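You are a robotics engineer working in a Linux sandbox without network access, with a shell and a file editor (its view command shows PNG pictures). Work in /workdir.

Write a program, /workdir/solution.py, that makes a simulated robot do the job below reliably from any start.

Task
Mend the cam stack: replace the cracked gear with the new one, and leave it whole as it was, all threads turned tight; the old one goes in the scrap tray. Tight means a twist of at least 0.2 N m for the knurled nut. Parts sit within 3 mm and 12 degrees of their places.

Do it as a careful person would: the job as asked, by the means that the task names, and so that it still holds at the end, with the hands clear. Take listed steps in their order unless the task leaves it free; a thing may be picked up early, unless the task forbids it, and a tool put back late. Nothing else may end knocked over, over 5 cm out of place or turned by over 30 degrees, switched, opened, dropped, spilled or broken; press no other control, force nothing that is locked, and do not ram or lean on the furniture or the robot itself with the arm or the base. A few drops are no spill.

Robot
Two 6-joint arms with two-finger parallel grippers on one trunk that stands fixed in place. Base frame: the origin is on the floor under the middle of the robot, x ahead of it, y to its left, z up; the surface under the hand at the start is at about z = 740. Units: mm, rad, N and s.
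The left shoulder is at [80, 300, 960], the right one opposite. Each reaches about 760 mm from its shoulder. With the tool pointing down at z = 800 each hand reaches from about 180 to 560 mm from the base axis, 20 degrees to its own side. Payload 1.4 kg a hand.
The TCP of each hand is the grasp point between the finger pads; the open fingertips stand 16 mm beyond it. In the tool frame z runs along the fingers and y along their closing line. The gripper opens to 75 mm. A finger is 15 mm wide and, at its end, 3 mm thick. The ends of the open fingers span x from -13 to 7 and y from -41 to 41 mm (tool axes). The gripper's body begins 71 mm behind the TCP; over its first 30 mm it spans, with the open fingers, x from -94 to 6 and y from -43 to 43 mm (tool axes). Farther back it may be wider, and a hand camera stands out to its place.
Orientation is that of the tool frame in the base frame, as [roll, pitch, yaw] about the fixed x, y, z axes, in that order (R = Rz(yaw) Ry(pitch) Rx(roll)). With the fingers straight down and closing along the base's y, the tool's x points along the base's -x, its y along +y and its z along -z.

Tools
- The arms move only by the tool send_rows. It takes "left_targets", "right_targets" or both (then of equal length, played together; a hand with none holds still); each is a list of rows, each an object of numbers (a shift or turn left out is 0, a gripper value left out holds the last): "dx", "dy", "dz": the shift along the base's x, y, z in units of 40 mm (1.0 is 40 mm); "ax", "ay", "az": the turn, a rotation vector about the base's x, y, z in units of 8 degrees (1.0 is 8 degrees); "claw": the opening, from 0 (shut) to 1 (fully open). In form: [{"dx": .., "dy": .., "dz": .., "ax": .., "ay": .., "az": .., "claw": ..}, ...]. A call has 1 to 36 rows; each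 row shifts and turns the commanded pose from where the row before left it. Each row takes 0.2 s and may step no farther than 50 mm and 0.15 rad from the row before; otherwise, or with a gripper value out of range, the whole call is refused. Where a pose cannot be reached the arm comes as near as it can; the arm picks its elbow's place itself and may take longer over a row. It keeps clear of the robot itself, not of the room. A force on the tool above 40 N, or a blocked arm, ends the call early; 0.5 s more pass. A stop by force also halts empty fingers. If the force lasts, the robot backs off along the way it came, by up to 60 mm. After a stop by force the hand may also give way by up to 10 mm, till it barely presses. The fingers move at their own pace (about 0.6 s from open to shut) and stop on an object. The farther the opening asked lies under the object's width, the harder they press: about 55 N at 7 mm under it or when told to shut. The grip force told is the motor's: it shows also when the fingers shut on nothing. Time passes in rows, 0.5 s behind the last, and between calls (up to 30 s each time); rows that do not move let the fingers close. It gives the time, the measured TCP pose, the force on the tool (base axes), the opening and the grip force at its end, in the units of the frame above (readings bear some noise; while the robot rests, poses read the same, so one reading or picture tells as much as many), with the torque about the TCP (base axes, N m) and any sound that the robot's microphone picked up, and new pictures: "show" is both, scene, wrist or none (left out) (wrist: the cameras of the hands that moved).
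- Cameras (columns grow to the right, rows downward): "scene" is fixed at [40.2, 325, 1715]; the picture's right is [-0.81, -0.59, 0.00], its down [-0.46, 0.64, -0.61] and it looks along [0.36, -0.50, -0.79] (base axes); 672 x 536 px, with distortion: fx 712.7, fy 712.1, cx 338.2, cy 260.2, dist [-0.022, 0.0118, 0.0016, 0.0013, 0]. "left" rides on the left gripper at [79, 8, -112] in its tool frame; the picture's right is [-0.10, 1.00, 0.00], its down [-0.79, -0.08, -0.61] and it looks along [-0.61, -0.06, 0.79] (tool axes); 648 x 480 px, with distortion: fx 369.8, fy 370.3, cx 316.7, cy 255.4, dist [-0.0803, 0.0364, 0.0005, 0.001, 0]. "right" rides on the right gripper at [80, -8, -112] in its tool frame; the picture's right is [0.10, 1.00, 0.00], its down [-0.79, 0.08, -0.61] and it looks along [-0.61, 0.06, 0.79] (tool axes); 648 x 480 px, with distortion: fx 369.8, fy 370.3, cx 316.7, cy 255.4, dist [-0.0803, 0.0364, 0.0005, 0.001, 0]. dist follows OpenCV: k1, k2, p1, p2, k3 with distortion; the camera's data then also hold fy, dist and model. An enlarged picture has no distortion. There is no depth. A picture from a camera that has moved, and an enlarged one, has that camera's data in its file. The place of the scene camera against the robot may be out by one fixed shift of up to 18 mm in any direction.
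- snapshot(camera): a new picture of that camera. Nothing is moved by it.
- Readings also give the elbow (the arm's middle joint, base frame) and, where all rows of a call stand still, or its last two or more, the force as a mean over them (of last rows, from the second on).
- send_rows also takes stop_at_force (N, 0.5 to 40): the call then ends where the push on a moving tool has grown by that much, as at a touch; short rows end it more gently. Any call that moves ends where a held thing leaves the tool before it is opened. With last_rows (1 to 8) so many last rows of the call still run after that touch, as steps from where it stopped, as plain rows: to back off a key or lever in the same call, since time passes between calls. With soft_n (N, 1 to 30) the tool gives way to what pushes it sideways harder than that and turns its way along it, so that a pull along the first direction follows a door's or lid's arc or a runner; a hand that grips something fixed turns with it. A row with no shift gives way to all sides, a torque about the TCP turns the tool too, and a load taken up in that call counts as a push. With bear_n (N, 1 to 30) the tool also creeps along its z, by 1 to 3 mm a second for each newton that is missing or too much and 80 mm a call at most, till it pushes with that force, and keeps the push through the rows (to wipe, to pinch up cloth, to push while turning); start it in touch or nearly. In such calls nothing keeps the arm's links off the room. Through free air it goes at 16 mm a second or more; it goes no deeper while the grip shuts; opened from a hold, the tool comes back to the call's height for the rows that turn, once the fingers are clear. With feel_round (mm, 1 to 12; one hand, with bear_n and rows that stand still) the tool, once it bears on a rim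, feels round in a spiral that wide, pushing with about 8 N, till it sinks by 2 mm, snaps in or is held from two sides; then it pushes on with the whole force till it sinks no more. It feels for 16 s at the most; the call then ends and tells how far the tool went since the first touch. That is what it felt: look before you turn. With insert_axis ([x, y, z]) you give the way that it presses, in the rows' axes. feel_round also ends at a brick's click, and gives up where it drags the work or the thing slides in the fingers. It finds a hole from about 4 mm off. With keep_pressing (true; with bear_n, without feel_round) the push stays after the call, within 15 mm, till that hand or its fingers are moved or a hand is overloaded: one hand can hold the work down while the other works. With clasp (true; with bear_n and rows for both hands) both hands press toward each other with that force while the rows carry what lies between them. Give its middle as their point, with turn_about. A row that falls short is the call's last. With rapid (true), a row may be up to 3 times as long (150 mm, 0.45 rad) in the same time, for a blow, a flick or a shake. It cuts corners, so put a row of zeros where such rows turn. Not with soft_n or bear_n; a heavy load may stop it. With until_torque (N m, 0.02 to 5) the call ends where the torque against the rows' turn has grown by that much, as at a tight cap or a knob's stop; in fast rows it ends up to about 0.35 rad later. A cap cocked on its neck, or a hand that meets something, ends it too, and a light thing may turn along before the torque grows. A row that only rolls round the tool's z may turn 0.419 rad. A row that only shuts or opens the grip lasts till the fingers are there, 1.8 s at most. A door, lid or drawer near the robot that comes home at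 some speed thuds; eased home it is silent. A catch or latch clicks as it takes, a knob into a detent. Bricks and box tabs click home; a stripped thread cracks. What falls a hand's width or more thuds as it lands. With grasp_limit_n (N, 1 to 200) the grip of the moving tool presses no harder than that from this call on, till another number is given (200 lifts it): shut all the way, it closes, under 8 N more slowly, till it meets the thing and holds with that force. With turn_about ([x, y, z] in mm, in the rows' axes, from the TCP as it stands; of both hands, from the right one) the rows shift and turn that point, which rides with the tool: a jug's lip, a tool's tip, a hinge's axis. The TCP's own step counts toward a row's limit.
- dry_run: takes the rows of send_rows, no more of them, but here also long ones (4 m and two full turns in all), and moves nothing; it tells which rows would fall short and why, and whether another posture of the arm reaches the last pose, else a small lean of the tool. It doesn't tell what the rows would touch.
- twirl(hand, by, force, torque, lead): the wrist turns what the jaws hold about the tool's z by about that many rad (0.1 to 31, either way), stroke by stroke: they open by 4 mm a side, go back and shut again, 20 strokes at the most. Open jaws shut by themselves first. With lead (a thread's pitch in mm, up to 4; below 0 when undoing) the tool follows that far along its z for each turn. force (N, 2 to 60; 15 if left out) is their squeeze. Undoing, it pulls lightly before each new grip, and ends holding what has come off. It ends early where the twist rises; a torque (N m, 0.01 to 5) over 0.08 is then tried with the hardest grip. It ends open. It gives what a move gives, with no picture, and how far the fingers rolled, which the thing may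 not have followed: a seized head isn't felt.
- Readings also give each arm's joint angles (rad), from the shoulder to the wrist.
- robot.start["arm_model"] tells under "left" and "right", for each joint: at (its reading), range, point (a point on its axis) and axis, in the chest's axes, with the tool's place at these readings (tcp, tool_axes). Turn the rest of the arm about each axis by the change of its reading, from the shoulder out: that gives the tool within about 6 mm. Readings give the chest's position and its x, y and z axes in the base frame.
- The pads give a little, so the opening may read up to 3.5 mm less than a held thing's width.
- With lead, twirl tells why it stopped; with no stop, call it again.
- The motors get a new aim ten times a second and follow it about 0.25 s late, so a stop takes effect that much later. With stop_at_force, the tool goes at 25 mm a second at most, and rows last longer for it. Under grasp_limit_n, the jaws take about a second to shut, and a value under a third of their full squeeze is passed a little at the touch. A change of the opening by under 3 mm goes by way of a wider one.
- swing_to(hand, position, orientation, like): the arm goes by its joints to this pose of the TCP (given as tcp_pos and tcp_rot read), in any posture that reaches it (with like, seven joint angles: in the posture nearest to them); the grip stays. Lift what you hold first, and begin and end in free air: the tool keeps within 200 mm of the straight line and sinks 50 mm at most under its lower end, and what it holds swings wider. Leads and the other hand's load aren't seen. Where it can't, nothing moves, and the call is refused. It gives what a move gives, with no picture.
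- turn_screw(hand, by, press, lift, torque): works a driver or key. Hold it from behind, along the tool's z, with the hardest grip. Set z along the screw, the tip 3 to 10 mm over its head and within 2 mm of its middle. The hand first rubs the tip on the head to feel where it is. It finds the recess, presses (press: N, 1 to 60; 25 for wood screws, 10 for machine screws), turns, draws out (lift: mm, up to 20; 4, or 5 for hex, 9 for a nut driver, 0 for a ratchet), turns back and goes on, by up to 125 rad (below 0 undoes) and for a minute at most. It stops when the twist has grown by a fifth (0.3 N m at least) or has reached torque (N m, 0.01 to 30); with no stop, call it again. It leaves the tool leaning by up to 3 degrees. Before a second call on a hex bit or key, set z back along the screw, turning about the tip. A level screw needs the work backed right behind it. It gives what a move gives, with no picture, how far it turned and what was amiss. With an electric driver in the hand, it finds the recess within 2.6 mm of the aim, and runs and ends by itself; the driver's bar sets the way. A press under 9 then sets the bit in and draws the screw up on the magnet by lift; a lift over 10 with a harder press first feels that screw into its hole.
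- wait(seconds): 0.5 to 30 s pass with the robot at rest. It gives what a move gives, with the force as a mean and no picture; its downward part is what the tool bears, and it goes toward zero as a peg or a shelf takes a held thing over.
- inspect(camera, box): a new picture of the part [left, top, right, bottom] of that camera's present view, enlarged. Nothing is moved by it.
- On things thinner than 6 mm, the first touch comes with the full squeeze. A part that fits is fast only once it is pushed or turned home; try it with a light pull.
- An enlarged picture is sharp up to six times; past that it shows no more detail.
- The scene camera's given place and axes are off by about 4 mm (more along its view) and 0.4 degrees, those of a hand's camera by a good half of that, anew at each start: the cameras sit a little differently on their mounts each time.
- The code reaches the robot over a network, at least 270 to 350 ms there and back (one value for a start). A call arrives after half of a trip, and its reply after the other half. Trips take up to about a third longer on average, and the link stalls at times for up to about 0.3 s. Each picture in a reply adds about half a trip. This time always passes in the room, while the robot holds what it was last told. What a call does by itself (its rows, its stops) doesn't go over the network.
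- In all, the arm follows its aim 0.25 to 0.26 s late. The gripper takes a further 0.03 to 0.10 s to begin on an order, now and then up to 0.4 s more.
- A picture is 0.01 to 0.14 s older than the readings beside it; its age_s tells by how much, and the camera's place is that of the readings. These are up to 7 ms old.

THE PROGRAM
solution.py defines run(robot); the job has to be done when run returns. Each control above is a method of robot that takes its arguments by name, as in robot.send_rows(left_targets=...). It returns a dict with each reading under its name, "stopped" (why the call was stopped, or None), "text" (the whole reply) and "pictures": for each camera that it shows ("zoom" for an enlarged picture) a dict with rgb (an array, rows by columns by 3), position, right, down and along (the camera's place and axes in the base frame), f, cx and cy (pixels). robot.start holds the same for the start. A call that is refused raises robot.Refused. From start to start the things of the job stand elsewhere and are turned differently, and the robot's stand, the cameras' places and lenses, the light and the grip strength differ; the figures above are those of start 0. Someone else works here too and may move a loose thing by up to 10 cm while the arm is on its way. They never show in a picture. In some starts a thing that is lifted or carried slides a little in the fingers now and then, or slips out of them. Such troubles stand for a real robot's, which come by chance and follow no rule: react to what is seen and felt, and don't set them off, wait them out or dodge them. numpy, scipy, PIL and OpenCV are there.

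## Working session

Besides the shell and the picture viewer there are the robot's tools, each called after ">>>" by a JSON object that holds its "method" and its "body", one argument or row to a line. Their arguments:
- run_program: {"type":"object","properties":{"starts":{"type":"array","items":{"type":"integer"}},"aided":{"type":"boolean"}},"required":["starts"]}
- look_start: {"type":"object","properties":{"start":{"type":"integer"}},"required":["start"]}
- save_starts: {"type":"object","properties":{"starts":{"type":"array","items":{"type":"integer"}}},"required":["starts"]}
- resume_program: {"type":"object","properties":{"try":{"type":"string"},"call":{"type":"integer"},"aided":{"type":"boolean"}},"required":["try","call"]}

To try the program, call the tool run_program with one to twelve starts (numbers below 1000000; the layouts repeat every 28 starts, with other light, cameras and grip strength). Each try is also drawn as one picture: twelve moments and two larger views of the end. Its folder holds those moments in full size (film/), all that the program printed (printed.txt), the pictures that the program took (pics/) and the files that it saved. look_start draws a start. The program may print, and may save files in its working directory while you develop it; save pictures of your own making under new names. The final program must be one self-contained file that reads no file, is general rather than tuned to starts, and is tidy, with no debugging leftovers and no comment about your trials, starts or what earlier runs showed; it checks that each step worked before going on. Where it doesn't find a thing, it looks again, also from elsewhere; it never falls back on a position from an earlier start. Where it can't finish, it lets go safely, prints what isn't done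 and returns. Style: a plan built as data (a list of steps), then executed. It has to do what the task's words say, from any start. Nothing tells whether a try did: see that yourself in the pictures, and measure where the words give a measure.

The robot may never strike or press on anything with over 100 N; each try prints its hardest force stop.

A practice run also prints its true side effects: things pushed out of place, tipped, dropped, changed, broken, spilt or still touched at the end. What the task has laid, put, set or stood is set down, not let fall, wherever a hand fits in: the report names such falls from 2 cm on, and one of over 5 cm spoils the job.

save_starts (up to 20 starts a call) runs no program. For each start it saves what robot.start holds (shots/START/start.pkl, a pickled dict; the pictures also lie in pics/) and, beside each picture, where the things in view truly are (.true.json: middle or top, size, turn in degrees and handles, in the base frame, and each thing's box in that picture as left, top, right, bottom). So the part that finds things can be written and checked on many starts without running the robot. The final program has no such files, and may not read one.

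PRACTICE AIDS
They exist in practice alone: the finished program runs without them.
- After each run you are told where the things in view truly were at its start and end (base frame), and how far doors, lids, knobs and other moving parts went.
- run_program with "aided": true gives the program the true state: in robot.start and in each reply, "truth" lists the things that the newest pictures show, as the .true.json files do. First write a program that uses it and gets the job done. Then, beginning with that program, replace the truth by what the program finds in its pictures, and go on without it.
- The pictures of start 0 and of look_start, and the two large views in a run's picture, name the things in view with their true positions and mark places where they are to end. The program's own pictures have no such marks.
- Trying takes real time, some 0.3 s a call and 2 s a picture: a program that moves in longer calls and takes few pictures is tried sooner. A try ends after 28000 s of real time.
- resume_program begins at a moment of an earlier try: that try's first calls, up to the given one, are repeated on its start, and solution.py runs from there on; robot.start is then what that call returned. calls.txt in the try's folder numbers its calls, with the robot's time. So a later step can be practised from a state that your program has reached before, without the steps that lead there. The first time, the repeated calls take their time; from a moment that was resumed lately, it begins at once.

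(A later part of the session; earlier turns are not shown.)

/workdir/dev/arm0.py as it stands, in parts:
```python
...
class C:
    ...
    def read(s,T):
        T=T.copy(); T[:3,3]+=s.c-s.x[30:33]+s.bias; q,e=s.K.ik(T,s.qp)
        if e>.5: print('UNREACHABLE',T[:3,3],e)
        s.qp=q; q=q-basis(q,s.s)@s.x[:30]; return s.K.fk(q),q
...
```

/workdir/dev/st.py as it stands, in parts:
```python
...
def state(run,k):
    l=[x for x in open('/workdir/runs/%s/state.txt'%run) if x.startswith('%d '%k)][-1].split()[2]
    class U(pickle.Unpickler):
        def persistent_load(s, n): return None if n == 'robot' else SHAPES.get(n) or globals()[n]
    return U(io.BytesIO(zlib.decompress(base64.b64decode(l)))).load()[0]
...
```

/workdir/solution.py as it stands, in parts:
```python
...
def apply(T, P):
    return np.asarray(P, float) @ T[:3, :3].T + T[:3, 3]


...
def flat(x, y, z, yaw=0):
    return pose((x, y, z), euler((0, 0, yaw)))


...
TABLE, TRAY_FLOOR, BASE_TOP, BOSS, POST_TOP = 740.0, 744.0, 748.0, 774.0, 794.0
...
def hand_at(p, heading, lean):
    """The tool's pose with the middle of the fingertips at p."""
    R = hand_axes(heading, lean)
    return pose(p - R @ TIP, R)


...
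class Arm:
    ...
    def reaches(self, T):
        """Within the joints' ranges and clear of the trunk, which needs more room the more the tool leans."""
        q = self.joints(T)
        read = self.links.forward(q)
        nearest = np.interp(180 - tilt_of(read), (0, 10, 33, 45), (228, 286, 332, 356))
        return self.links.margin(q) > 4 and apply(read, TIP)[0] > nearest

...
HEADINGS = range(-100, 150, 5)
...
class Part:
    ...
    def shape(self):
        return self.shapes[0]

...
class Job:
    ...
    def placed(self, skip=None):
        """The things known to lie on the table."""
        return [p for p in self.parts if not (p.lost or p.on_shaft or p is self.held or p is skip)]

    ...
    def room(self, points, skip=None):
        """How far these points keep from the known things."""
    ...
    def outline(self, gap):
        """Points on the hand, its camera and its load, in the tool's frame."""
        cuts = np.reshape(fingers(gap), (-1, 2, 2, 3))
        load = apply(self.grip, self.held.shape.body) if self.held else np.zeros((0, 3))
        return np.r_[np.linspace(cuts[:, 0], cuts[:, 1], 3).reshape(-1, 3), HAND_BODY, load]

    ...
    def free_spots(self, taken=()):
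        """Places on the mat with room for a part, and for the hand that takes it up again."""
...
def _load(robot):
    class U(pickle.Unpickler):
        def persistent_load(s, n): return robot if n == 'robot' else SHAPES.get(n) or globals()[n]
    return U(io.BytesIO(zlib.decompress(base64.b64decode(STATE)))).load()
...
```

>>> {"method": "run_program", "body": {
  "starts": [215,212,211,228,229,230,231,232],
  "aided": true
}}

```text
start 215: the program ran to its end; ended at 1557 s after 953 calls; force stops 0; side effects: none; picture: runs/040_start215/film.png
truly, at the start (base frame, mm): new gear middle [437.0, 25.0, 748.0], turned -55.0 degrees; pattern cam middle [514.0, -180.0, 795.0], turned -90.0 degrees; pattern cam middle [514.0, -181.0, 805.0], turned -90.0 degrees; pattern cam middle [514.0, -180.0, 815.0], turned -90.0 degrees; pattern cam middle [514.0, -180.0, 825.0], turned -90.0 degrees; pattern cam middle [514.0, -180.0, 835.0], turned -90.0 degrees; pattern cam middle [514.0, -181.0, 845.0], turned -90.0 degrees; pressure plate middle [514.0, -180.0, 854.0], turned -90.0 degrees; knurled nut middle [514.0, -180.0, 865.0], turned -90.0 degrees; cracked gear middle [514.0, -180.0, 782.0], turned -90.0 degrees; scrap top [583.0, 3.0, 744.0], turned -86.0 degrees; top end bell middle [499.0, 200.0, 764.0], turned -90.0 degrees; studded end bell middle [474.0, 515.0, 800.0], turned -90.0 degrees; thick washer middle [469.0, 93.0, 744.0], turned -90.0 degrees; thumb nut middle [599.0, 260.0, 747.0], turned -90.0 degrees; thick washer middle [524.0, 93.0, 744.0], turned -90.0 degrees
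truly, at the end (base frame, mm): new gear middle [514.0, -179.0, 782.0], turned -90.0 degrees; pattern cam middle [514.0, -180.0, 795.0], turned -90.0 degrees; pattern cam middle [514.0, -182.0, 805.0], turned -90.0 degrees; pattern cam middle [514.0, -180.0, 815.0], turned -90.0 degrees; pattern cam middle [514.0, -180.0, 825.0], turned -90.0 degrees; pattern cam middle [514.0, -180.0, 835.0], turned -90.0 degrees; pattern cam middle [514.0, -180.0, 845.0], turned -90.0 degrees; pressure plate middle [514.0, -180.0, 854.0], turned -87.0 degrees; knurled nut middle [514.0, -180.0, 865.0], turned -30.0 degrees; cracked gear middle [586.0, 2.0, 752.0], turned -75.0 degrees; scrap top [583.0, 3.0, 744.0], turned -86.0 degrees; top end bell middle [499.0, 200.0, 764.0], turned -90.0 degrees; studded end bell middle [474.0, 515.0, 800.0], turned -90.0 degrees; scrap tray middle [583.0, 3.0, 751.0], turned -86.0 degrees; thick washer middle [469.0, 93.0, 744.0], turned -90.0 degrees; thumb nut middle [599.0, 260.0, 747.0], turned -90.0 degrees
set the pressure plate aside: the fingers came to the wrong height on the pressure plate
FLIP blu [-86.  -7. 745.] t0 rel t90 rel t180 end [-134.    6.  745.] t180
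FLIP bla [-120.  -75.  745.] t0 rel t90 rel t180 end [-117.  -73.  745.] t180
FLIP blu [-88.  -8. 745.] t180 rel t90 rel t0 end [-131.    3.  745.] t0
FLIP bla [-119. -126.  745.] t180 rel t90 rel t0 end [-126.  -65.  745.] t0
TIGHT -30 -87 -90 -90 -90 -90 -90 -90 -90 xyz 0,0,865 0,0,854 0,0,845 0,0,835
CHECK False -0.2 -30 -87 -90 -90 -90 -90 -90 -90 -90 xyz 0,0,865 0,0,854 0,0,845 0,0,835
UNDONE [] False
END t 1557 wall 2060

start 212: the program ran to its end; ended at 1210 s after 677 calls; force stops 0; side effects: none; picture: runs/040_start212/film.png
truly, at the start (base frame, mm): new gear middle [408.0, 110.0, 748.0], turned 171.0 degrees; pattern cam middle [464.0, -80.0, 795.0], turned -90.0 degrees; pattern cam middle [464.0, -81.0, 805.0], turned -90.0 degrees; pattern cam middle [464.0, -80.0, 815.0], turned -90.0 degrees; pattern cam middle [464.0, -80.0, 825.0], turned -90.0 degrees; pattern cam middle [464.0, -80.0, 835.0], turned -90.0 degrees; pattern cam middle [464.0, -81.0, 845.0], turned -90.0 degrees; pressure plate middle [464.0, -80.0, 854.0], turned -90.0 degrees; knurled nut middle [464.0, -80.0, 865.0], turned -90.0 degrees; cracked gear middle [464.0, -80.0, 782.0], turned -90.0 degrees; scrap top [559.0, 43.0, 744.0], turned -107.0 degrees; top end bell middle [449.0, 300.0, 764.0], turned -90.0 degrees; thick washer middle [419.0, 193.0, 744.0], turned -90.0 degrees; thick washer middle [474.0, 193.0, 744.0], turned -90.0 degrees; thumb nut middle [549.0, 300.0, 747.0], turned -90.0 degrees; brush cartridge middle [549.0, 240.0, 750.0], turned -90.0 degrees
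truly, at the end (base frame, mm): new gear middle [464.0, -80.0, 782.0], turned -90.0 degrees; pattern cam middle [464.0, -80.0, 795.0], turned -90.0 degrees; pattern cam middle [379.0, -86.0, 745.0], turned 91.0 degrees; pattern cam middle [464.0, -258.0, 745.0], turned -89.0 degrees; pattern cam middle [328.0, -239.0, 745.0], turned -88.0 degrees; pattern cam middle [396.0, -257.0, 745.0], turned 91.0 degrees; pattern cam middle [345.0, -158.0, 745.0], turned -89.0 degrees; pressure plate middle [447.0, -191.0, 744.0], turned -87.0 degrees; knurled nut middle [394.0, -190.0, 747.0], turned 171.0 degrees; cracked gear middle [562.0, 41.0, 752.0], turned -86.0 degrees; scrap top [559.0, 43.0, 744.0], turned -107.0 degrees; top end bell middle [449.0, 300.0, 764.0], turned -90.0 degrees; thick washer middle [419.0, 193.0, 744.0], turned -90.0 degrees; scrap tray middle [559.0, 43.0, 751.0], turned -107.0 degrees; thick washer middle [474.0, 193.0, 744.0], turned -90.0 degrees; thumb nut middle [549.0, 360.0, 747.0], turned -90.0 degrees
FLIP blu [  52. -111.  745.] t0 rel t90 rel t180 end [-107.   70.  745.] t180
FLIP bla [ -67. -178.  745.] t0 rel t90 rel t180 end [-110.   74.  745.] t180
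upset: the black cam is not where it seemed to be
fit the new gear: the fingers came to the wrong height on the new gear
fit the new gear: the new gear slipped from the fingers
fit cam 2: the blue cam slipped from the fingers
FLIP blu [-87.  -7. 745.] t180 end [-87.  -7. 745.] t180
fit cam 2: there is no room to turn the blue cam over
FLIP blu [-84.  -7. 745.] t180 end [-84.  -7. 745.] t180
fit cam 2: there is no room to turn the blue cam over
FLIP blu [-86.  -7. 745.] t180 end [-86.  -7. 745.] t180
fit cam 2: there is no room to turn the blue cam over
FLIP blu [-85.  -7. 745.] t180 end [-85.  -7. 745.] t180
fit cam 2: there is no room to turn the blue cam over
FLIP blu [-86.  -7. 745.] t180 end [-86.  -7. 745.] t180
fit cam 2: there is no room to turn the blue cam over
FLIP blu [-85.  -6. 745.] t180 end [-85.  -6. 745.] t180
fit cam 2: there is no room to turn the blue cam over
FLIP blu [-85.  -6. 745.] t180 end [-85.  -6. 745.] t180
fit cam 2: there is no room to turn the blue cam over
UNDONE ['fit cam 2', 'fit cam 3', 'fit cam 4', 'fit cam 5', 'fit cam 6', 'fit the pressure plate', 'put the nut on', 'tighten the nut', 'check the stack'] False
END t 1210 wall 1558

start 211: the program ran to its end; ended at 1287 s after 745 calls; force stops 0; side effects: none; picture: runs/040_start211/film.png
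truly, at the start (base frame, mm): new gear middle [438.0, -90.0, 748.0], turned 112.0 degrees; pattern cam middle [514.0, -180.0, 795.0], turned -90.0 degrees; pattern cam middle [514.0, -181.0, 805.0], turned -90.0 degrees; pattern cam middle [514.0, -180.0, 815.0], turned -90.0 degrees; pattern cam middle [514.0, -180.0, 825.0], turned -90.0 degrees; pattern cam middle [514.0, -180.0, 835.0], turned -90.0 degrees; pattern cam middle [514.0, -181.0, 845.0], turned -90.0 degrees; pressure plate middle [514.0, -180.0, 854.0], turned -90.0 degrees; knurled nut middle [514.0, -180.0, 865.0], turned -90.0 degrees; cracked gear middle [514.0, -180.0, 782.0], turned -90.0 degrees; scrap top [555.0, -33.0, 744.0], turned -78.0 degrees; top end bell middle [499.0, 200.0, 764.0], turned -90.0 degrees; thick washer middle [469.0, 93.0, 744.0], turned -90.0 degrees; studded end bell middle [474.0, 515.0, 800.0], turned -90.0 degrees; thumb nut middle [599.0, 260.0, 747.0], turned -90.0 degrees; thick washer middle [524.0, 93.0, 744.0], turned -90.0 degrees
truly, at the end (base frame, mm): new gear middle [514.0, -179.0, 782.0], turned -90.0 degrees; pattern cam middle [515.0, -180.0, 795.0], turned -90.0 degrees; pattern cam middle [380.0, -194.0, 760.0], turned 152.0 degrees; pattern cam middle [513.0, -358.0, 745.0], turned -89.0 degrees; pattern cam middle [378.0, -341.0, 745.0], turned -91.0 degrees; pattern cam middle [395.0, -255.0, 745.0], turned 90.0 degrees; pattern cam middle [498.0, -290.0, 745.0], turned -88.0 degrees; pressure plate middle [445.0, -340.0, 744.0], turned -82.0 degrees; knurled nut middle [444.0, -289.0, 747.0], turned 151.0 degrees; cracked gear middle [555.0, -33.0, 752.0], turned -89.0 degrees; scrap top [555.0, -33.0, 744.0], turned -78.0 degrees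; scrap tray middle [555.0, -33.0, 751.0], turned -78.0 degrees; top end bell middle [499.0, 200.0, 764.0], turned -90.0 degrees; studded end bell middle [474.0, 515.0, 800.0], turned -90.0 degrees; thick washer middle [469.0, 93.0, 744.0], turned -90.0 degrees; thumb nut middle [599.0, 260.0, 747.0], turned -90.0 degrees
set the pressure plate aside: the fingers missed the pressure plate
set cam 3 aside: the fingers came to the wrong height on the yellow cam
FLIP blu [  51. -112.  745.] t0 rel t90 rel t180 end [-132.    9.  745.] t180
upset: the blue cam slipped from the fingers
upset: the blue cam is not where it seemed to be
FLIP bla [-118.  -76.  745.] t0 rel t90 rel t180 end [-117.  -70.  745.] t180
FLIP blu [  55. -107.  745.] t180 rel t90 end [-134.  -14.  760.] t90
fit cam 2: the blue cam slipped from the fingers
fit cam 2: the blue cam is nowhere to be seen
fit cam 2: the blue cam is nowhere to be seen
fit cam 2: the blue cam is nowhere to be seen
fit cam 2: the blue cam is nowhere to be seen
fit cam 2: the blue cam is nowhere to be seen
fit cam 2: the blue cam is nowhere to be seen
fit cam 2: the blue cam is nowhere to be seen
UNDONE ['fit cam 2', 'fit cam 3', 'fit cam 4', 'fit cam 5', 'fit cam 6', 'fit the pressure plate', 'put the nut on', 'tighten the nut', 'check the stack'] False
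END t 1287 wall 1557

start 228: the program ran to its end; ended at 1289 s after 731 calls; force stops 0; side effects: none; picture: runs/040_start228/film.png
truly, at the start (base frame, mm): new gear middle [402.0, 39.0, 748.0], turned 121.0 degrees; pattern cam middle [464.0, -80.0, 795.0], turned -90.0 degrees; pattern cam middle [464.0, -81.0, 805.0], turned -90.0 degrees; pattern cam middle [464.0, -80.0, 815.0], turned -90.0 degrees; pattern cam middle [464.0, -80.0, 825.0], turned -90.0 degrees; pattern cam middle [464.0, -80.0, 835.0], turned -90.0 degrees; pattern cam middle [464.0, -81.0, 845.0], turned -90.0 degrees; pressure plate middle [464.0, -80.0, 854.0], turned -90.0 degrees; knurled nut middle [464.0, -80.0, 865.0], turned -90.0 degrees; cracked gear middle [464.0, -80.0, 782.0], turned -90.0 degrees; scrap top [577.0, 101.0, 744.0], turned -83.0 degrees; top end bell middle [449.0, 300.0, 764.0], turned -90.0 degrees; thick washer middle [419.0, 193.0, 744.0], turned -90.0 degrees; thick washer middle [474.0, 193.0, 744.0], turned -90.0 degrees; thumb nut middle [549.0, 300.0, 747.0], turned -90.0 degrees; brush cartridge middle [549.0, 240.0, 750.0], turned -90.0 degrees
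truly, at the end (base frame, mm): new gear middle [464.0, -80.0, 782.0], turned -91.0 degrees; pattern cam middle [497.0, -240.0, 745.0], turned 112.0 degrees; pattern cam middle [294.0, -225.0, 745.0], turned -89.0 degrees; pattern cam middle [346.0, -104.0, 745.0], turned -88.0 degrees; pattern cam middle [429.0, -258.0, 745.0], turned 90.0 degrees; pattern cam middle [362.0, -246.0, 745.0], turned -79.0 degrees; pattern cam middle [346.0, -173.0, 745.0], turned -88.0 degrees; pressure plate middle [484.0, -166.0, 744.0], turned -82.0 degrees; knurled nut middle [390.0, -200.0, 747.0], turned 172.0 degrees; cracked gear middle [584.0, 103.0, 752.0], turned -59.0 degrees; scrap top [577.0, 101.0, 744.0], turned -83.0 degrees; top end bell middle [449.0, 300.0, 764.0], turned -90.0 degrees; thick washer middle [419.0, 193.0, 744.0], turned -90.0 degrees; thick washer middle [474.0, 193.0, 744.0], turned -90.0 degrees; thumb nut middle [549.0, 360.0, 747.0], turned -90.0 degrees; thumb nut middle [549.0, 300.0, 747.0], turned -90.0 degrees
FLIP red [  34. -160.  745.] t0 rel t0 end [  30. -261.  745.] t0
upset: the red cam slipped from the fingers
FLIP red [  35. -161.  745.] t0 rel t0 end [  32. -252.  745.] t0
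upset: the red cam slipped from the fingers
FLIP red [  34. -162.  745.] t0 rel t90 rel t180 end [  34. -215.  745.] t180
FLIP gre [ -35. -177.  745.] t0 rel t90 rel t180 end [ -26. -199.  745.] t180
upset: the green cam is not where it seemed to be
FLIP red [  36. -161.  745.] t180 end [  36. -161.  745.] t180
fit cam 1: there is no room to turn the red cam over
FLIP red [  36. -161.  745.] t180 end [  36. -161.  745.] t180
fit cam 1: there is no room to turn the red cam over
FLIP red [  35. -161.  745.] t180 end [  35. -161.  745.] t180
fit cam 1: there is no room to turn the red cam over
FLIP red [  35. -161.  745.] t180 end [  35. -161.  745.] t180
fit cam 1: there is no room to turn the red cam over
fit cam 1: the red cam is not where it seemed to be
FLIP red [  35. -161.  745.] t180 end [  35. -161.  745.] t180
fit cam 1: there is no room to turn the red cam over
FLIP red [  33. -160.  745.] t180 end [  33. -160.  745.] t180
fit cam 1: there is no room to turn the red cam over
fit cam 1: the red cam is not where it seemed to be
UNDONE ['fit cam 1', 'fit cam 2', 'fit cam 3', 'fit cam 4', 'fit cam 5', 'fit cam 6', 'fit the pressure plate', 'put the nut on', 'tighten the nut', 'check the stack'] False
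END t 1289 wall 1624

start 229: the program ran to its end; ended at 1529 s after 960 calls; force stops 0; side effects: none; picture: runs/040_start229/film.png
truly, at the start (base frame, mm): new gear middle [316.0, 49.0, 748.0], turned 124.0 degrees; pattern cam middle [464.0, -80.0, 795.0], turned -90.0 degrees; pattern cam middle [464.0, -81.0, 805.0], turned -90.0 degrees; pattern cam middle [464.0, -80.0, 815.0], turned -90.0 degrees; pattern cam middle [464.0, -80.0, 825.0], turned -90.0 degrees; pattern cam middle [464.0, -80.0, 835.0], turned -90.0 degrees; pattern cam middle [464.0, -81.0, 845.0], turned -90.0 degrees; pressure plate middle [464.0, -80.0, 854.0], turned -90.0 degrees; knurled nut middle [464.0, -80.0, 865.0], turned -90.0 degrees; cracked gear middle [464.0, -80.0, 782.0], turned -90.0 degrees; scrap top [532.0, 90.0, 744.0], turned -116.0 degrees; top end bell middle [449.0, 300.0, 764.0], turned -90.0 degrees; thick washer middle [419.0, 193.0, 744.0], turned -90.0 degrees; thick washer middle [474.0, 193.0, 744.0], turned -90.0 degrees; thumb nut middle [549.0, 300.0, 747.0], turned -90.0 degrees; brush cartridge middle [549.0, 240.0, 750.0], turned -90.0 degrees
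truly, at the end (base frame, mm): new gear middle [464.0, -80.0, 782.0], turned -91.0 degrees; pattern cam middle [464.0, -80.0, 795.0], turned -98.0 degrees; pattern cam middle [464.0, -82.0, 805.0], turned -98.0 degrees; pattern cam middle [464.0, -80.0, 815.0], turned -98.0 degrees; pattern cam middle [464.0, -80.0, 825.0], turned -99.0 degrees; pattern cam middle [464.0, -80.0, 835.0], turned -102.0 degrees; pattern cam middle [464.0, -82.0, 845.0], turned -108.0 degrees; pressure plate middle [464.0, -80.0, 854.0], turned -139.0 degrees; knurled nut middle [464.0, -80.0, 864.0], turned -142.0 degrees; cracked gear middle [533.0, 90.0, 752.0], turned -90.0 degrees; scrap top [532.0, 90.0, 744.0], turned -116.0 degrees; top end bell middle [449.0, 300.0, 764.0], turned -90.0 degrees; thick washer middle [419.0, 193.0, 744.0], turned -90.0 degrees; thick washer middle [474.0, 193.0, 744.0], turned -90.0 degrees; thumb nut middle [549.0, 360.0, 747.0], turned -90.0 degrees; scrap tray middle [532.0, 90.0, 751.0], turned -116.0 degrees
FLIP yel [  -1. -178.  745.] t0 rel t90 rel t180 end [ -11. -182.  745.] t180
FLIP ora [-103.  -61.  745.] t0 rel t90 rel t180 end [-102.  -53.  745.] t180
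upset: stopped in row 2 (right hand): the held thing left the tool; the commanded pose is now the measured one
upset: the fingers missed the orange cam
FLIP yel [   0. -179.  745.] t180 rel t90 rel t0 end [  -4. -191.  745.] t0
FLIP ora [ -82. -159.  745.] t180 rel t90 rel t0 end [-92. -66. 745.] t0
TIGHT -142 -139 -108 -102 -99 -98 -98 -98 -91 xyz 0,0,864 0,0,854 0,-2,845 0,0,835
CHECK True -17.5 -142 -139 -108 -102 -99 -98 -98 -98 -91 xyz 0,0,864 0,0,854 0,-2,845 0,0,835
UNDONE [] True
END t 1529 wall 2261

start 230: the program ran to its end; ended at 1582 s after 851 calls; force stops 0; side effects: none; picture: runs/040_start230/film.png
truly, at the start (base frame, mm): new gear middle [366.0, 8.0, 748.0], turned -87.0 degrees; pattern cam middle [464.0, -80.0, 795.0], turned -90.0 degrees; pattern cam middle [464.0, -81.0, 805.0], turned -90.0 degrees; pattern cam middle [464.0, -80.0, 815.0], turned -90.0 degrees; pattern cam middle [464.0, -80.0, 825.0], turned -90.0 degrees; pattern cam middle [464.0, -80.0, 835.0], turned -90.0 degrees; pattern cam middle [464.0, -81.0, 845.0], turned -90.0 degrees; pressure plate middle [464.0, -80.0, 854.0], turned -90.0 degrees; knurled nut middle [464.0, -80.0, 865.0], turned -90.0 degrees; cracked gear middle [464.0, -80.0, 782.0], turned -90.0 degrees; scrap top [590.0, 5.0, 744.0], turned -63.0 degrees; top end bell middle [449.0, 300.0, 764.0], turned -90.0 degrees; thick washer middle [419.0, 193.0, 744.0], turned -90.0 degrees; thick washer middle [474.0, 193.0, 744.0], turned -90.0 degrees; thumb nut middle [549.0, 300.0, 747.0], turned -90.0 degrees; brush cartridge middle [549.0, 240.0, 750.0], turned -90.0 degrees
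truly, at the end (base frame, mm): new gear middle [464.0, -79.0, 782.0], turned -91.0 degrees; pattern cam middle [377.0, -88.0, 745.0], turned -81.0 degrees; pattern cam middle [398.0, -308.0, 745.0], turned -90.0 degrees; pattern cam middle [465.0, -255.0, 745.0], turned -89.0 degrees; pattern cam middle [514.0, -189.0, 745.0], turned -91.0 degrees; pattern cam middle [344.0, -156.0, 745.0], turned -92.0 degrees; pattern cam middle [447.0, -190.0, 745.0], turned -92.0 degrees; pressure plate middle [394.0, -240.0, 744.0], turned -79.0 degrees; knurled nut middle [394.0, -189.0, 747.0], turned -144.0 degrees; cracked gear middle [591.0, 6.0, 752.0], turned -89.0 degrees; scrap top [590.0, 5.0, 744.0], turned -63.0 degrees; top end bell middle [449.0, 300.0, 764.0], turned -90.0 degrees; thick washer middle [419.0, 193.0, 744.0], turned -90.0 degrees; thick washer middle [474.0, 193.0, 744.0], turned -90.0 degrees; scrap tray middle [590.0, 5.0, 751.0], turned -63.0 degrees; thumb nut middle [549.0, 360.0, 747.0], turned -90.0 degrees
FLIP red [-86.  -9. 745.] t0 rel t90 rel t180 end [  59. -210.  745.] t180
upset: the red cam is not where it seemed to be
upset: the red cam is not where it seemed to be
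FLIP gre [  51. -109.  745.] t0 end [  51. -109.  745.] t0
upset: there is no room to turn the green cam over
FLIP gre [  51. -110.  745.] t0 end [  51. -110.  745.] t0
upset: there is no room to turn the green cam over
FLIP gre [  51. -108.  745.] t0 end [  51. -108.  745.] t0
upset: there is no room to turn the green cam over
FLIP gre [  51. -109.  745.] t0 end [  51. -109.  745.] t0
upset: there is no room to turn the green cam over
FLIP gre [  51. -108.  745.] t0 end [  51. -108.  745.] t0
upset: there is no room to turn the green cam over
FLIP gre [  50. -108.  745.] t0 end [  50. -108.  745.] t0
upset: there is no room to turn the green cam over
FLIP gre [  52. -109.  745.] t0 end [  52. -109.  745.] t0
upset: there is no room to turn the green cam over
FLIP gre [  50. -109.  745.] t0 end [  50. -109.  745.] t0
upset: there is no room to turn the green cam over
FLIP red [-88.  -9. 745.] t180 end [-88.  -9. 745.] t180
fit cam 1: there is no room to turn the red cam over
FLIP red [-88.  -7. 745.] t180 end [-88.  -7. 745.] t180
fit cam 1: there is no room to turn the red cam over
FLIP red [-88.  -8. 745.] t180 end [-88.  -8. 745.] t180
fit cam 1: there is no room to turn the red cam over
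FLIP red [-89.  -8. 745.] t180 end [-89.  -8. 745.] t180
fit cam 1: there is no room to turn the red cam over
FLIP red [-87.  -8. 745.] t180 end [-87.  -8. 745.] t180
fit cam 1: there is no room to turn the red cam over
FLIP red [-86.  -6. 745.] t180 end [-86.  -6. 745.] t180
fit cam 1: there is no room to turn the red cam over
FLIP red [-92. -12. 745.] t180 end [-92. -12. 745.] t180
fit cam 1: there is no room to turn the red cam over
FLIP red [-87.  -8. 745.] t180 end [-87.  -8. 745.] t180
fit cam 1: there is no room to turn the red cam over
UNDONE ['fit cam 1', 'fit cam 2', 'fit cam 3', 'fit cam 4', 'fit cam 5', 'fit cam 6', 'fit the pressure plate', 'put the nut on', 'tighten the nut', 'check the stack'] False
END t 1582 wall 1868

start 231: the program ran to its end; ended at 1560 s after 764 calls; force stops 0; side effects: none; picture: runs/040_start231/film.png
truly, at the start (base frame, mm): new gear middle [343.0, -22.0, 748.0], turned -28.0 degrees; pattern cam middle [464.0, -80.0, 795.0], turned -90.0 degrees; pattern cam middle [464.0, -81.0, 805.0], turned -90.0 degrees; pattern cam middle [464.0, -80.0, 815.0], turned -90.0 degrees; pattern cam middle [464.0, -80.0, 825.0], turned -90.0 degrees; pattern cam middle [464.0, -80.0, 835.0], turned -90.0 degrees; pattern cam middle [464.0, -81.0, 845.0], turned -90.0 degrees; pressure plate middle [464.0, -80.0, 854.0], turned -90.0 degrees; knurled nut middle [464.0, -80.0, 865.0], turned -90.0 degrees; cracked gear middle [464.0, -80.0, 782.0], turned -90.0 degrees; scrap top [611.0, 47.0, 744.0], turned -60.0 degrees; top end bell middle [449.0, 300.0, 764.0], turned -90.0 degrees; thick washer middle [419.0, 193.0, 744.0], turned -90.0 degrees; thick washer middle [474.0, 193.0, 744.0], turned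 -90.0 degrees; thumb nut middle [549.0, 300.0, 747.0], turned -90.0 degrees; brush cartridge middle [549.0, 240.0, 750.0], turned -90.0 degrees
truly, at the end (base frame, mm): new gear middle [464.0, -80.0, 782.0], turned -91.0 degrees; pattern cam middle [486.0, 41.0, 745.0], turned 68.0 degrees; pattern cam middle [411.0, -310.0, 745.0], turned -87.0 degrees; pattern cam middle [484.0, -206.0, 745.0], turned -95.0 degrees; pattern cam middle [378.0, -124.0, 745.0], turned 39.0 degrees; pattern cam middle [346.0, -259.0, 745.0], turned -88.0 degrees; pattern cam middle [416.0, -243.0, 745.0], turned -91.0 degrees; pressure plate middle [345.0, -190.0, 744.0], turned -80.0 degrees; knurled nut middle [397.0, -190.0, 747.0], turned 177.0 degrees; cracked gear middle [614.0, 50.0, 752.0], turned -74.0 degrees; scrap top [611.0, 47.0, 744.0], turned -60.0 degrees; top end bell middle [449.0, 300.0, 764.0], turned -90.0 degrees; thick washer middle [419.0, 193.0, 744.0], turned -90.0 degrees; thick washer middle [474.0, 193.0, 744.0], turned -90.0 degrees; thumb nut middle [549.0, 360.0, 747.0], turned -90.0 degrees; thumb nut middle [549.0, 300.0, 747.0], turned -90.0 degrees
FLIP red [  20. -195.  745.] t0 rel t90 rel t180 end [-71. 133. 745.] t180
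upset: the red cam is not where it seemed to be
upset: the red cam is not where it seemed to be
upset: the red cam is not where it seemed to be
upset: the red cam is not where it seemed to be
upset: the red cam is not where it seemed to be
upset: the red cam is not where it seemed to be
upset: the red cam is not where it seemed to be
upset: the red cam is not where it seemed to be
FLIP gre [-87. -43. 745.] t0 rel t90 rel t180 end [   8. -221.  745.] t180
fit cam 1: the red cam is not where it seemed to be
fit cam 1: the red cam is not where it seemed to be
fit cam 1: the red cam is not where it seemed to be
fit cam 1: the red cam is not where it seemed to be
fit cam 1: the red cam is not where it seemed to be
fit cam 1: the red cam is not where it seemed to be
fit cam 1: the red cam is not where it seemed to be
fit cam 1: the red cam is not where it seemed to be
UNDONE ['fit cam 1', 'fit cam 2', 'fit cam 3', 'fit cam 4', 'fit cam 5', 'fit cam 6', 'fit the pressure plate', 'put the nut on', 'tighten the nut', 'check the stack'] False
END t 1560 wall 1776

start 232: the program ran to its end; ended at 1637 s after 1020 calls; force stops 0; side effects: none; picture: runs/040_start232/film.png
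truly, at the start (base frame, mm): new gear middle [420.0, 129.0, 748.0], turned 112.0 degrees; pattern cam middle [464.0, -80.0, 795.0], turned -90.0 degrees; pattern cam middle [464.0, -81.0, 805.0], turned -90.0 degrees; pattern cam middle [464.0, -80.0, 815.0], turned -90.0 degrees; pattern cam middle [464.0, -80.0, 825.0], turned -90.0 degrees; pattern cam middle [464.0, -80.0, 835.0], turned -90.0 degrees; pattern cam middle [464.0, -81.0, 845.0], turned -90.0 degrees; pressure plate middle [464.0, -80.0, 854.0], turned -90.0 degrees; knurled nut middle [464.0, -80.0, 865.0], turned -90.0 degrees; cracked gear middle [464.0, -80.0, 782.0], turned -90.0 degrees; scrap top [568.0, 81.0, 744.0], turned -98.0 degrees; top end bell middle [449.0, 300.0, 764.0], turned -90.0 degrees; thick washer middle [419.0, 193.0, 744.0], turned -90.0 degrees; thick washer middle [474.0, 193.0, 744.0], turned -90.0 degrees; thumb nut middle [549.0, 300.0, 747.0], turned -90.0 degrees; brush cartridge middle [549.0, 240.0, 750.0], turned -90.0 degrees
truly, at the end (base frame, mm): new gear middle [464.0, -80.0, 782.0], turned -91.0 degrees; pattern cam middle [464.0, -80.0, 795.0], turned -90.0 degrees; pattern cam middle [464.0, -81.0, 805.0], turned -90.0 degrees; pattern cam middle [464.0, -80.0, 815.0], turned -90.0 degrees; pattern cam middle [465.0, -80.0, 825.0], turned -90.0 degrees; pattern cam middle [464.0, -80.0, 835.0], turned -94.0 degrees; pattern cam middle [464.0, -81.0, 845.0], turned -91.0 degrees; pressure plate middle [464.0, -80.0, 854.0], turned -77.0 degrees; knurled nut middle [464.0, -80.0, 865.0], turned -106.0 degrees; cracked gear middle [569.0, 81.0, 752.0], turned -75.0 degrees; scrap top [568.0, 81.0, 744.0], turned -98.0 degrees; top end bell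 middle [449.0, 300.0, 764.0], turned -90.0 degrees; thick washer middle [419.0, 193.0, 744.0], turned -90.0 degrees; thick washer middle [474.0, 193.0, 744.0], turned -90.0 degrees; thumb nut middle [549.0, 360.0, 747.0], turned -90.0 degrees; thumb nut middle [549.0, 300.0, 747.0], turned -90.0 degrees
FLIP yel [   0. -109.  745.] t0 rel t90 rel t180 end [-100.   59.  745.] t180
FLIP ora [  69. -110.  745.] t0 rel t90 rel t180 end [-109.   73.  745.] t180
fit the new gear: the fingers came to the wrong height on the new gear
FLIP yel [   3. -112.  745.] t180 rel t90 rel t0 end [ -22. -149.  745.] t0
fit cam 6: the fingers missed the orange cam
fit cam 6: the fingers missed the orange cam
fit cam 6: the fingers missed the orange cam
fit cam 6: the fingers missed the orange cam
FLIP ora [ -66. -161.  745.] t180 rel t90 rel t0 end [ -47. -138.  745.] t0
TIGHT -106 -77 -91 -94 -90 -90 -90 -90 -91 xyz 0,0,865 0,0,854 0,-1,845 0,0,835
CHECK False -1.2 -106 -77 -91 -94 -90 -90 -90 -90 -91 xyz 0,0,865 0,0,854 0,-1,845 0,0,835
UNDONE [] False
END t 1637 wall 2253
```

```bash
cd /workdir; cat > tmp/room.py <<'EOF'
import pickle,glob,sys,time
src=open('solution.py').read(); exec(src)
for run in ('040_start212','040_start228','040_start230'):
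    lines=[l.split() for l in open('runs/%s/state.txt'%run)]
    STATE=lines[-1][2]
    job,k,c=_load(None)
    cam=[p for p in job.cams if p.upturned and not p.on_shaft][0]; cam.lost=False
    print(run,cam.shape.name,cam.X[:3,3],[tuple(p.X[:2,3].round()) for p in job.placed(cam)])
    def by_corners(spot, height, heading, lean):
        return hand_at((*spot, TABLE + height), heading, lean) @ flat(-4, 0, 4)
    out=job.outline(cam.opening)
    print(' lying',[(h,round(job.room(apply(T,out),cam),1)) for h in HEADINGS[::2] for T in [by_corners(cam.X[:2,3],4,h,45)] if job.arm.reaches(T)])
    cam.lost=True
    t=time.time(); spots=list(job.free_spots()); print(len(spots),time.time()-t)
    for k,spot in enumerate(spots):
        ok=[(h,round(job.room(apply(T,out)),1)) for h in HEADINGS[::3] for T in [by_corners(spot,22,h,-43)] if job.arm.reaches(T)]
        if ok: print('  ',k,spot,ok)
EOF
python3 tmp/room.py 2>&1 | sed 's/np.float64//g' | cut -c1-260 | head -120
```

```text
040_start212 blue cam [-81.85  -9.82 749.95] [((101.0), (123.0)), ((1.0), (-178.0)), ((-136.0), (-159.0)), ((-72.0), (-177.0)), ((-119.0), (-76.0)), ((-17.0), (-111.0)), ((-70.0), (-110.0)), ((95.0), (122.0))]
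 lying [(-60, (2.6)), (-50, (6.2)), (-40, (12.9)), (-30, (16.0)), (-20, (14.0)), (-10, (10.5)), (0, (9.7)), (10, (11.8)), (20, (16.2)), (30, (19.6)), (40, (15.8)), (50, (9.2)), (60, (7.7)), (70, (3.5)), (80, (2.5)), (90, (1.2)), (100, (-4.7)), (110, (-4.6)), (
75 0.3256044387817383
   0 (51, -110) [(-100, (-1.2)), (-85, (0.0)), (110, (-15.7)), (125, (-19.8))]
   4 (68, -110) [(-100, (-1.2)), (-85, (0.0)), (110, (-25.3)), (125, (-19.5))]
   7 (68, -127) [(-100, (-18.2)), (-85, (-17.0)), (110, (-9.4)), (125, (-9.8))]
   8 (68, -144) [(-100, (-35.2)), (-85, (-34.0)), (110, (-10.9)), (125, (-8.1))]
   10 (68, -161) [(-100, (-52.2)), (110, (-14.2)), (125, (-17.0))]
   13 (68, -178) [(-100, (-69.2)), (110, (-23.7)), (125, (-22.4))]
   18 (68, -195) [(-100, (-86.2)), (95, (-14.6)), (110, (-13.0)), (125, (-12.3))]
   22 (51, -229) [(-100, (-120.2)), (95, (-2.9)), (110, (-2.6))]
   24 (68, -212) [(-100, (-103.2)), (95, (-13.0)), (110, (-13.0)), (125, (-6.1))]
   25 (-102, 60) [(-85, (-1.4)), (-70, (-10.3)), (-55, (-24.9)), (-40, (-18.1)), (125, (36.9)), (140, (44.4))]
   28 (68, -229) [(-100, (-120.2)), (95, (-5.8)), (110, (1.5))]
   32 (-102, 77) [(-85, (2.5)), (-70, (-14.4)), (-55, (-16.7)), (-40, (-20.1)), (125, (45.7)), (140, (54.2))]
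   36 (-85, 94) [(-70, (-18.9)), (-55, (-17.7)), (140, (57.8))]
   38 (-102, 94) [(-70, (-13.1)), (-55, (-16.0)), (-40, (-19.9)), (140, (66.6))]
   43 (-68, 111) [(-70, (-24.8)), (-55, (-19.0)), (140, (51.8))]
   44 (-85, 111) [(-70, (-22.6)), (-55, (-20.8)), (140, (67.6))]
   45 (-102, 111) [(-70, (-13.9)), (-55, (-5.9)), (-40, (-5.9)), (140, (80.7))]
   50 (-68, 128) [(-70, (-8.4)), (-55, (-9.1)), (140, (60.9))]
   51 (-85, 128) [(-70, (-15.1)), (-55, (-14.7)), (140, (74.8))]
   52 (-51, 128) [(-70, (-21.4)), (-55, (-16.2))]
   53 (-102, 128) [(-70, (-14.6)), (-55, (-16.7)), (-40, (-13.6)), (140, (89.8))]
   54 (-34, 128) [(-70, (-15.1))]
   59 (-68, 145) [(-70, (-11.6)), (-55, (-7.9))]
   60 (-85, 145) [(-70, (-12.3)), (-55, (-13.3))]
   61 (-51, 145) [(-70, (-15.2)), (-55, (-19.5))]
   62 (-102, 145) [(-70, (-21.1)), (-55, (-15.1))]
   67 (-68, 162) [(-70, (-13.8)), (-55, (-16.9))]
   68 (-85, 162) [(-70, (-5.0)), (-55, (-3.9))]
   69 (-102, 162) [(-70, (-22.0)), (-55, (-17.4))]
040_start228 red cam [  32.31 -161.49  749.42] [((121.0), (185.0)), ((-170.0), (-143.0)), ((-119.0), (-24.0)), ((-36.0), (-177.0)), ((-102.0), (-160.0)), ((-119.0), (-92.0)), ((-18.0), (-110.0)), ((-70.0), (-109.0)), ((116.0), (184.0))]
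 lying [(-80, (-17.4)), (-70, (-10.6)), (-60, (-4.0)), (-50, (7.9)), (-40, (9.2)), (-30, (7.7)), (-20, (6.2)), (-10, (7.7)), (0, (6.2)), (10, (6.2)), (20, (12.3)), (30, (14.8)), (40, (18.2)), (50, (13.2)), (60, (6.8)), (70, (0.4)), (80, (-0.4)), (90, (4.7)), (
86 0.35858941078186035
   0 (34, -144) [(-100, (-35.2)), (-85, (-34.0)), (-70, (-32.1)), (95, (-5.8)), (110, (-8.9)), (125, (-16.5)), (140, (0.6))]
   1 (34, -161) [(-100, (-52.2)), (-85, (-51.0)), (95, (-7.1)), (110, (-7.0)), (125, (-5.9))]
   2 (51, -110) [(-100, (-1.2)), (-85, (0.0)), (110, (-15.7)), (125, (-19.8)), (140, (-25.5))]
   3 (51, -127) [(-100, (-18.2)), (-85, (-17.0)), (110, (-20.5)), (125, (-17.2)), (140, (-11.7))]
   4 (34, -178) [(-100, (-69.2)), (-85, (-68.0)), (95, (-6.6)), (110, (-7.9)), (125, (-2.1))]
   5 (-102, -229) [(-100, (-120.2)), (-85, (-119.0)), (-70, (-117.1)), (-55, (-98.9)), (-40, (-65.8)), (35, (0.6)), (50, (0.3)), (65, (-6.4)), (80, (-1.7)), (95, (-1.4)), (110, (-1.4)), (125, (-1.4))]
   6 (51, -144) [(-100, (-35.2)), (-85, (-34.0)), (95, (-17.7)), (110, (-15.6)), (125, (-19.9))]
   7 (51, -161) [(-100, (-52.2)), (-85, (-51.0)), (95, (-18.8)), (110, (-19.1)), (125, (-20.0))]
   9 (17, -212) [(-100, (-103.2)), (-85, (-102.0)), (80, (-13.0)), (95, (-13.0)), (110, (-12.9)), (125, (-0.6))]
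   10 (34, -195) [(-100, (-86.2)), (-85, (-85.0)), (95, (-8.3)), (110, (-15.3)), (125, (-1.5))]
   11 (68, -110) [(-100, (-1.2)), (-85, (0.0)), (110, (-25.3)), (125, (-19.5)), (140, (-18.3))]
   13 (0, -229) [(-100, (-120.2)), (-85, (-119.0)), (80, (-13.0)), (95, (-4.0)), (110, (-2.3)), (125, (-1.4))]
   14 (51, -178) [(-100, (-69.2)), (-85, (-68.0)), (95, (-14.8)), (110, (-13.3)), (125, (-8.9))]
   15 (68, -127) [(-100, (-18.2)), (-85, (-17.0)), (110, (-9.4)), (125, (-9.8)), (140, (-18.1))]
   16 (68, -144) [(-100, (-35.2)), (-85, (-34.0)), (110, (-10.9)), (125, (-8.1))]
   18 (34, -212) [(-100, (-103.2)), (-85, (-102.0)), (80, (0.3)), (95, (-11.6)), (110, (-13.0)), (125, (0.6))]
   19 (68, -161) [(-100, (-52.2)), (-85, (-51.0)), (95, (-18.2)), (110, (-14.2)), (125, (-17.0))]
   21 (17, -229) [(-100, (-120.2)), (-85, (-119.0)), (80, (-12.1)), (95, (-10.2)), (110, (-7.9)), (125, (-1.4))]
   22 (51, -195) [(-100, (-86.2)), (-85, (-85.0)), (95, (-12.3)), (110, (-5.0)), (125, (-1.9))]
   23 (68, -178) [(-100, (-69.2)), (-85, (-68.0)), (95, (-17.6)), (110, (-23.7)), (125, (-22.4))]
   25 (34, -229) [(-100, (-120.2)), (-85, (-119.0)), (80, (2.0)), (95, (-4.2)), (110, (-13.0)), (125, (-0.5))]
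   26 (51, -212) [(-100, (-103.2)), (-85, (-102.0)), (95, (-13.0)), (110, (-6.3)), (125, (0.6))]
   27 (68, -195) [(-100, (-86.2)), (-85, (-85.0)), (95, (-14.6)), (110, (-13.0)), (125, (-12.3))]
   30 (51, -229) [(-100, (-120.2)), (-85, (-119.0)), (95, (-2.9)), (110, (-2.6)), (125, (0.6))]
   32 (68, -212) [(-100, (-103.2)), (95, (-13.0)), (110, (-13.0)), (125, (-6.1))]
   33 (-102, 60) [(-70, (-10.3)), (-55, (-24.9)), (-40, (-18.1))]
   36 (68, -229) [(-100, (-120.2)), (95, (-5.8)), (110, (2.0)), (125, (2.6))]
   40 (-102, 77) [(-70, (-14.4)), (-55, (-16.7)), (-40, (-20.1))]
   44 (-85, 94) [(-70, (-18.9)), (-55, (-17.7)), (-40, (-19.4)), (125, (49.6)), (140, (57.8))]
   46 (-102, 94) [(-70, (-13.1)), (-55, (-16.0)), (-40, (-19.9))]
   51 (-68, 111) [(-70, (-24.8)), (-55, (-19.0)), (140, (51.8))]
   52 (-85, 111) [(-70, (-22.6)), (-55, (-20.8)), (-40, (-14.8)), (140, (67.6))]
   53 (-102, 111) [(-70, (-13.9)), (-55, (-5.9)), (-40, (-5.9))]
   58 (-68, 128) [(-70, (-8.4)), (-55, (-9.1)), (140, (60.9))]
   59 (-85, 128) [(-70, (-15.1)), (-55, (-14.7)), (-40, (-20.9)), (140, (74.8))]
   60 (-51, 128) [(-70, (-21.4)), (-55, (-16.2)), (140, (48.6))]
   61 (-102, 128) [(-70, (-14.6)), (-55, (-16.7)), (-40, (-13.6))]
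   62 (-34, 128) [(-70, (-15.1)), (-55, (-22.4)), (140, (39.8))]
   65 (-17, 128) [(-70, (-24.1))]
   68 (-68, 145) [(-70, (-11.6)), (-55, (-7.9))]
   69 (-85, 145) [(-70, (-12.3)), (-55, (-13.3)), (140, (84.8))]
   70 (-51, 145) [(-70, (-15.2)), (-55, (-19.5))]
   71 (-102, 145) [(-70, (-21.1)), (-55, (-15.1)), (-40, (-21.0))]
   72 (-34, 145) [(-70, (-8.2)), (-55, (-16.2))]
   77 (-68, 162) [(-70, (-13.8)), (-55, (-16.9))]
   78 (-85, 162) [(-70, (-5.0)), (-55, (-3.9))]
   79 (-51, 162) [(-70, (-18.4)), (-55, (-20.0))]
   80 (-102, 162) [(-70, (-22.0)), (-55, (-17.4)), (-40, (-11.8))]
040_start230 red cam [-84.26  -9.49 749.94] [((130.0), (86.0)), ((-67.0), (-229.0)), ((1.0), (-176.0)), ((-120.0), (-74.0)), ((-17.0), (-109.0)), ((-70.0), (-160.0)), ((-70.0), (-108.0)), ((127.0), (85.0))]
 lying [(-50, (8.7)), (-40, (14.2)), (-30, (14.1)), (-20, (12.2)), (-10, (8.6)), (0, (8.5)), (10, (9.8)), (20, (14.3)), (30, (19.8)), (40, (17.9)), (50, (15.3)), (60, (10.3)), (70, (5.7)), (80, (4.9)), (90, (2.9)), (100, (-2.5)), (110, (-2.1)), (120, (-9.6))]
92 0.34112048149108887
   9 (51, -110) [(-100, (-1.2)), (-85, (0.0)), (110, (-15.7)), (125, (-19.8)), (140, (-25.5))]
   18 (68, -110) [(-100, (-1.2)), (-85, (0.0)), (110, (-25.3)), (125, (-19.5)), (140, (-18.3))]
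   21 (68, -127) [(-100, (-18.2)), (-85, (-17.0)), (110, (-9.4)), (125, (-9.8))]
   22 (68, -144) [(-100, (-35.2)), (-85, (-34.0)), (110, (-10.9)), (125, (-8.1))]
   25 (68, -161) [(-100, (-52.2)), (-85, (-51.0)), (95, (-18.2)), (110, (-14.2)), (125, (-17.0))]
   29 (68, -178) [(-100, (-69.2)), (-85, (-68.0)), (95, (-17.6)), (110, (-23.7)), (125, (-22.4))]
   33 (68, -195) [(-100, (-86.2)), (-85, (-85.0)), (95, (-14.6)), (110, (-13.0)), (125, (-12.3))]
   36 (51, -229) [(-100, (-120.2)), (-85, (-119.0)), (80, (6.3)), (95, (-2.9)), (110, (-2.6)), (125, (-1.4))]
   38 (68, -212) [(-100, (-103.2)), (-85, (-102.0)), (95, (-13.0)), (110, (-13.0)), (125, (-6.1))]
   39 (-102, 60) [(-70, (-10.3)), (-55, (-24.9)), (-40, (-18.1)), (125, (36.9)), (140, (44.4))]
   42 (68, -229) [(-100, (-120.2)), (95, (-5.8)), (110, (-1.4)), (125, (-1.4))]
   46 (-102, 77) [(-70, (-14.4)), (-55, (-16.7)), (-40, (-20.1)), (125, (45.7)), (140, (54.2))]
   50 (-85, 94) [(-70, (-18.9)), (-55, (-17.7)), (-40, (-19.4)), (125, (49.6)), (140, (57.8))]
   52 (-102, 94) [(-70, (-13.1)), (-55, (-16.0)), (-40, (-19.9)), (125, (58.2)), (140, (66.6))]
   57 (-68, 111) [(-70, (-24.8)), (-55, (-19.0)), (140, (51.8))]
   58 (-85, 111) [(-70, (-22.6)), (-55, (-20.8)), (-40, (-14.8)), (140, (67.6))]
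   59 (-102, 111) [(-70, (-13.9)), (-55, (-5.9)), (-40, (-5.9)), (140, (80.7))]
   64 (-68, 128) [(-70, (-8.4)), (-55, (-9.1)), (140, (60.9))]
   65 (-85, 128) [(-70, (-15.1)), (-55, (-14.7)), (-40, (-20.9)), (140, (74.8))]
   66 (-51, 128) [(-70, (-21.4)), (-55, (-16.2)), (140, (48.6))]
   67 (-102, 128) [(-70, (-14.6)), (-55, (-16.7)), (-40, (-13.6)), (140, (89.8))]
   68 (-34, 128) [(-70, (-15.1)), (-55, (-22.4)), (140, (39.8))]
   71 (-17, 128) [(-70, (-24.1))]
   74 (-68, 145) [(-70, (-11.6)), (-55, (-7.9))]
   75 (-85, 145) [(-70, (-12.3)), (-55, (-13.3)), (-40, (-13.6)), (140, (84.8))]
   76 (-51, 145) [(-70, (-15.2)), (-55, (-19.5))]
   77 (-102, 145) [(-70, (-21.1)), (-55, (-15.1)), (-40, (-21.0)), (140, (98.3))]
   78 (-34, 145) [(-70, (-8.2)), (-55, (-16.2))]
   83 (-68, 162) [(-70, (-13.8)), (-55, (-16.9))]
   84 (-85, 162) [(-70, (-5.0)), (-55, (-3.9))]
   85 (-51, 162) [(-70, (-18.4)), (-55, (-20.0))]
   86 (-102, 162) [(-70, (-22.0)), (-55, (-17.4)), (-40, (-11.8))]
```

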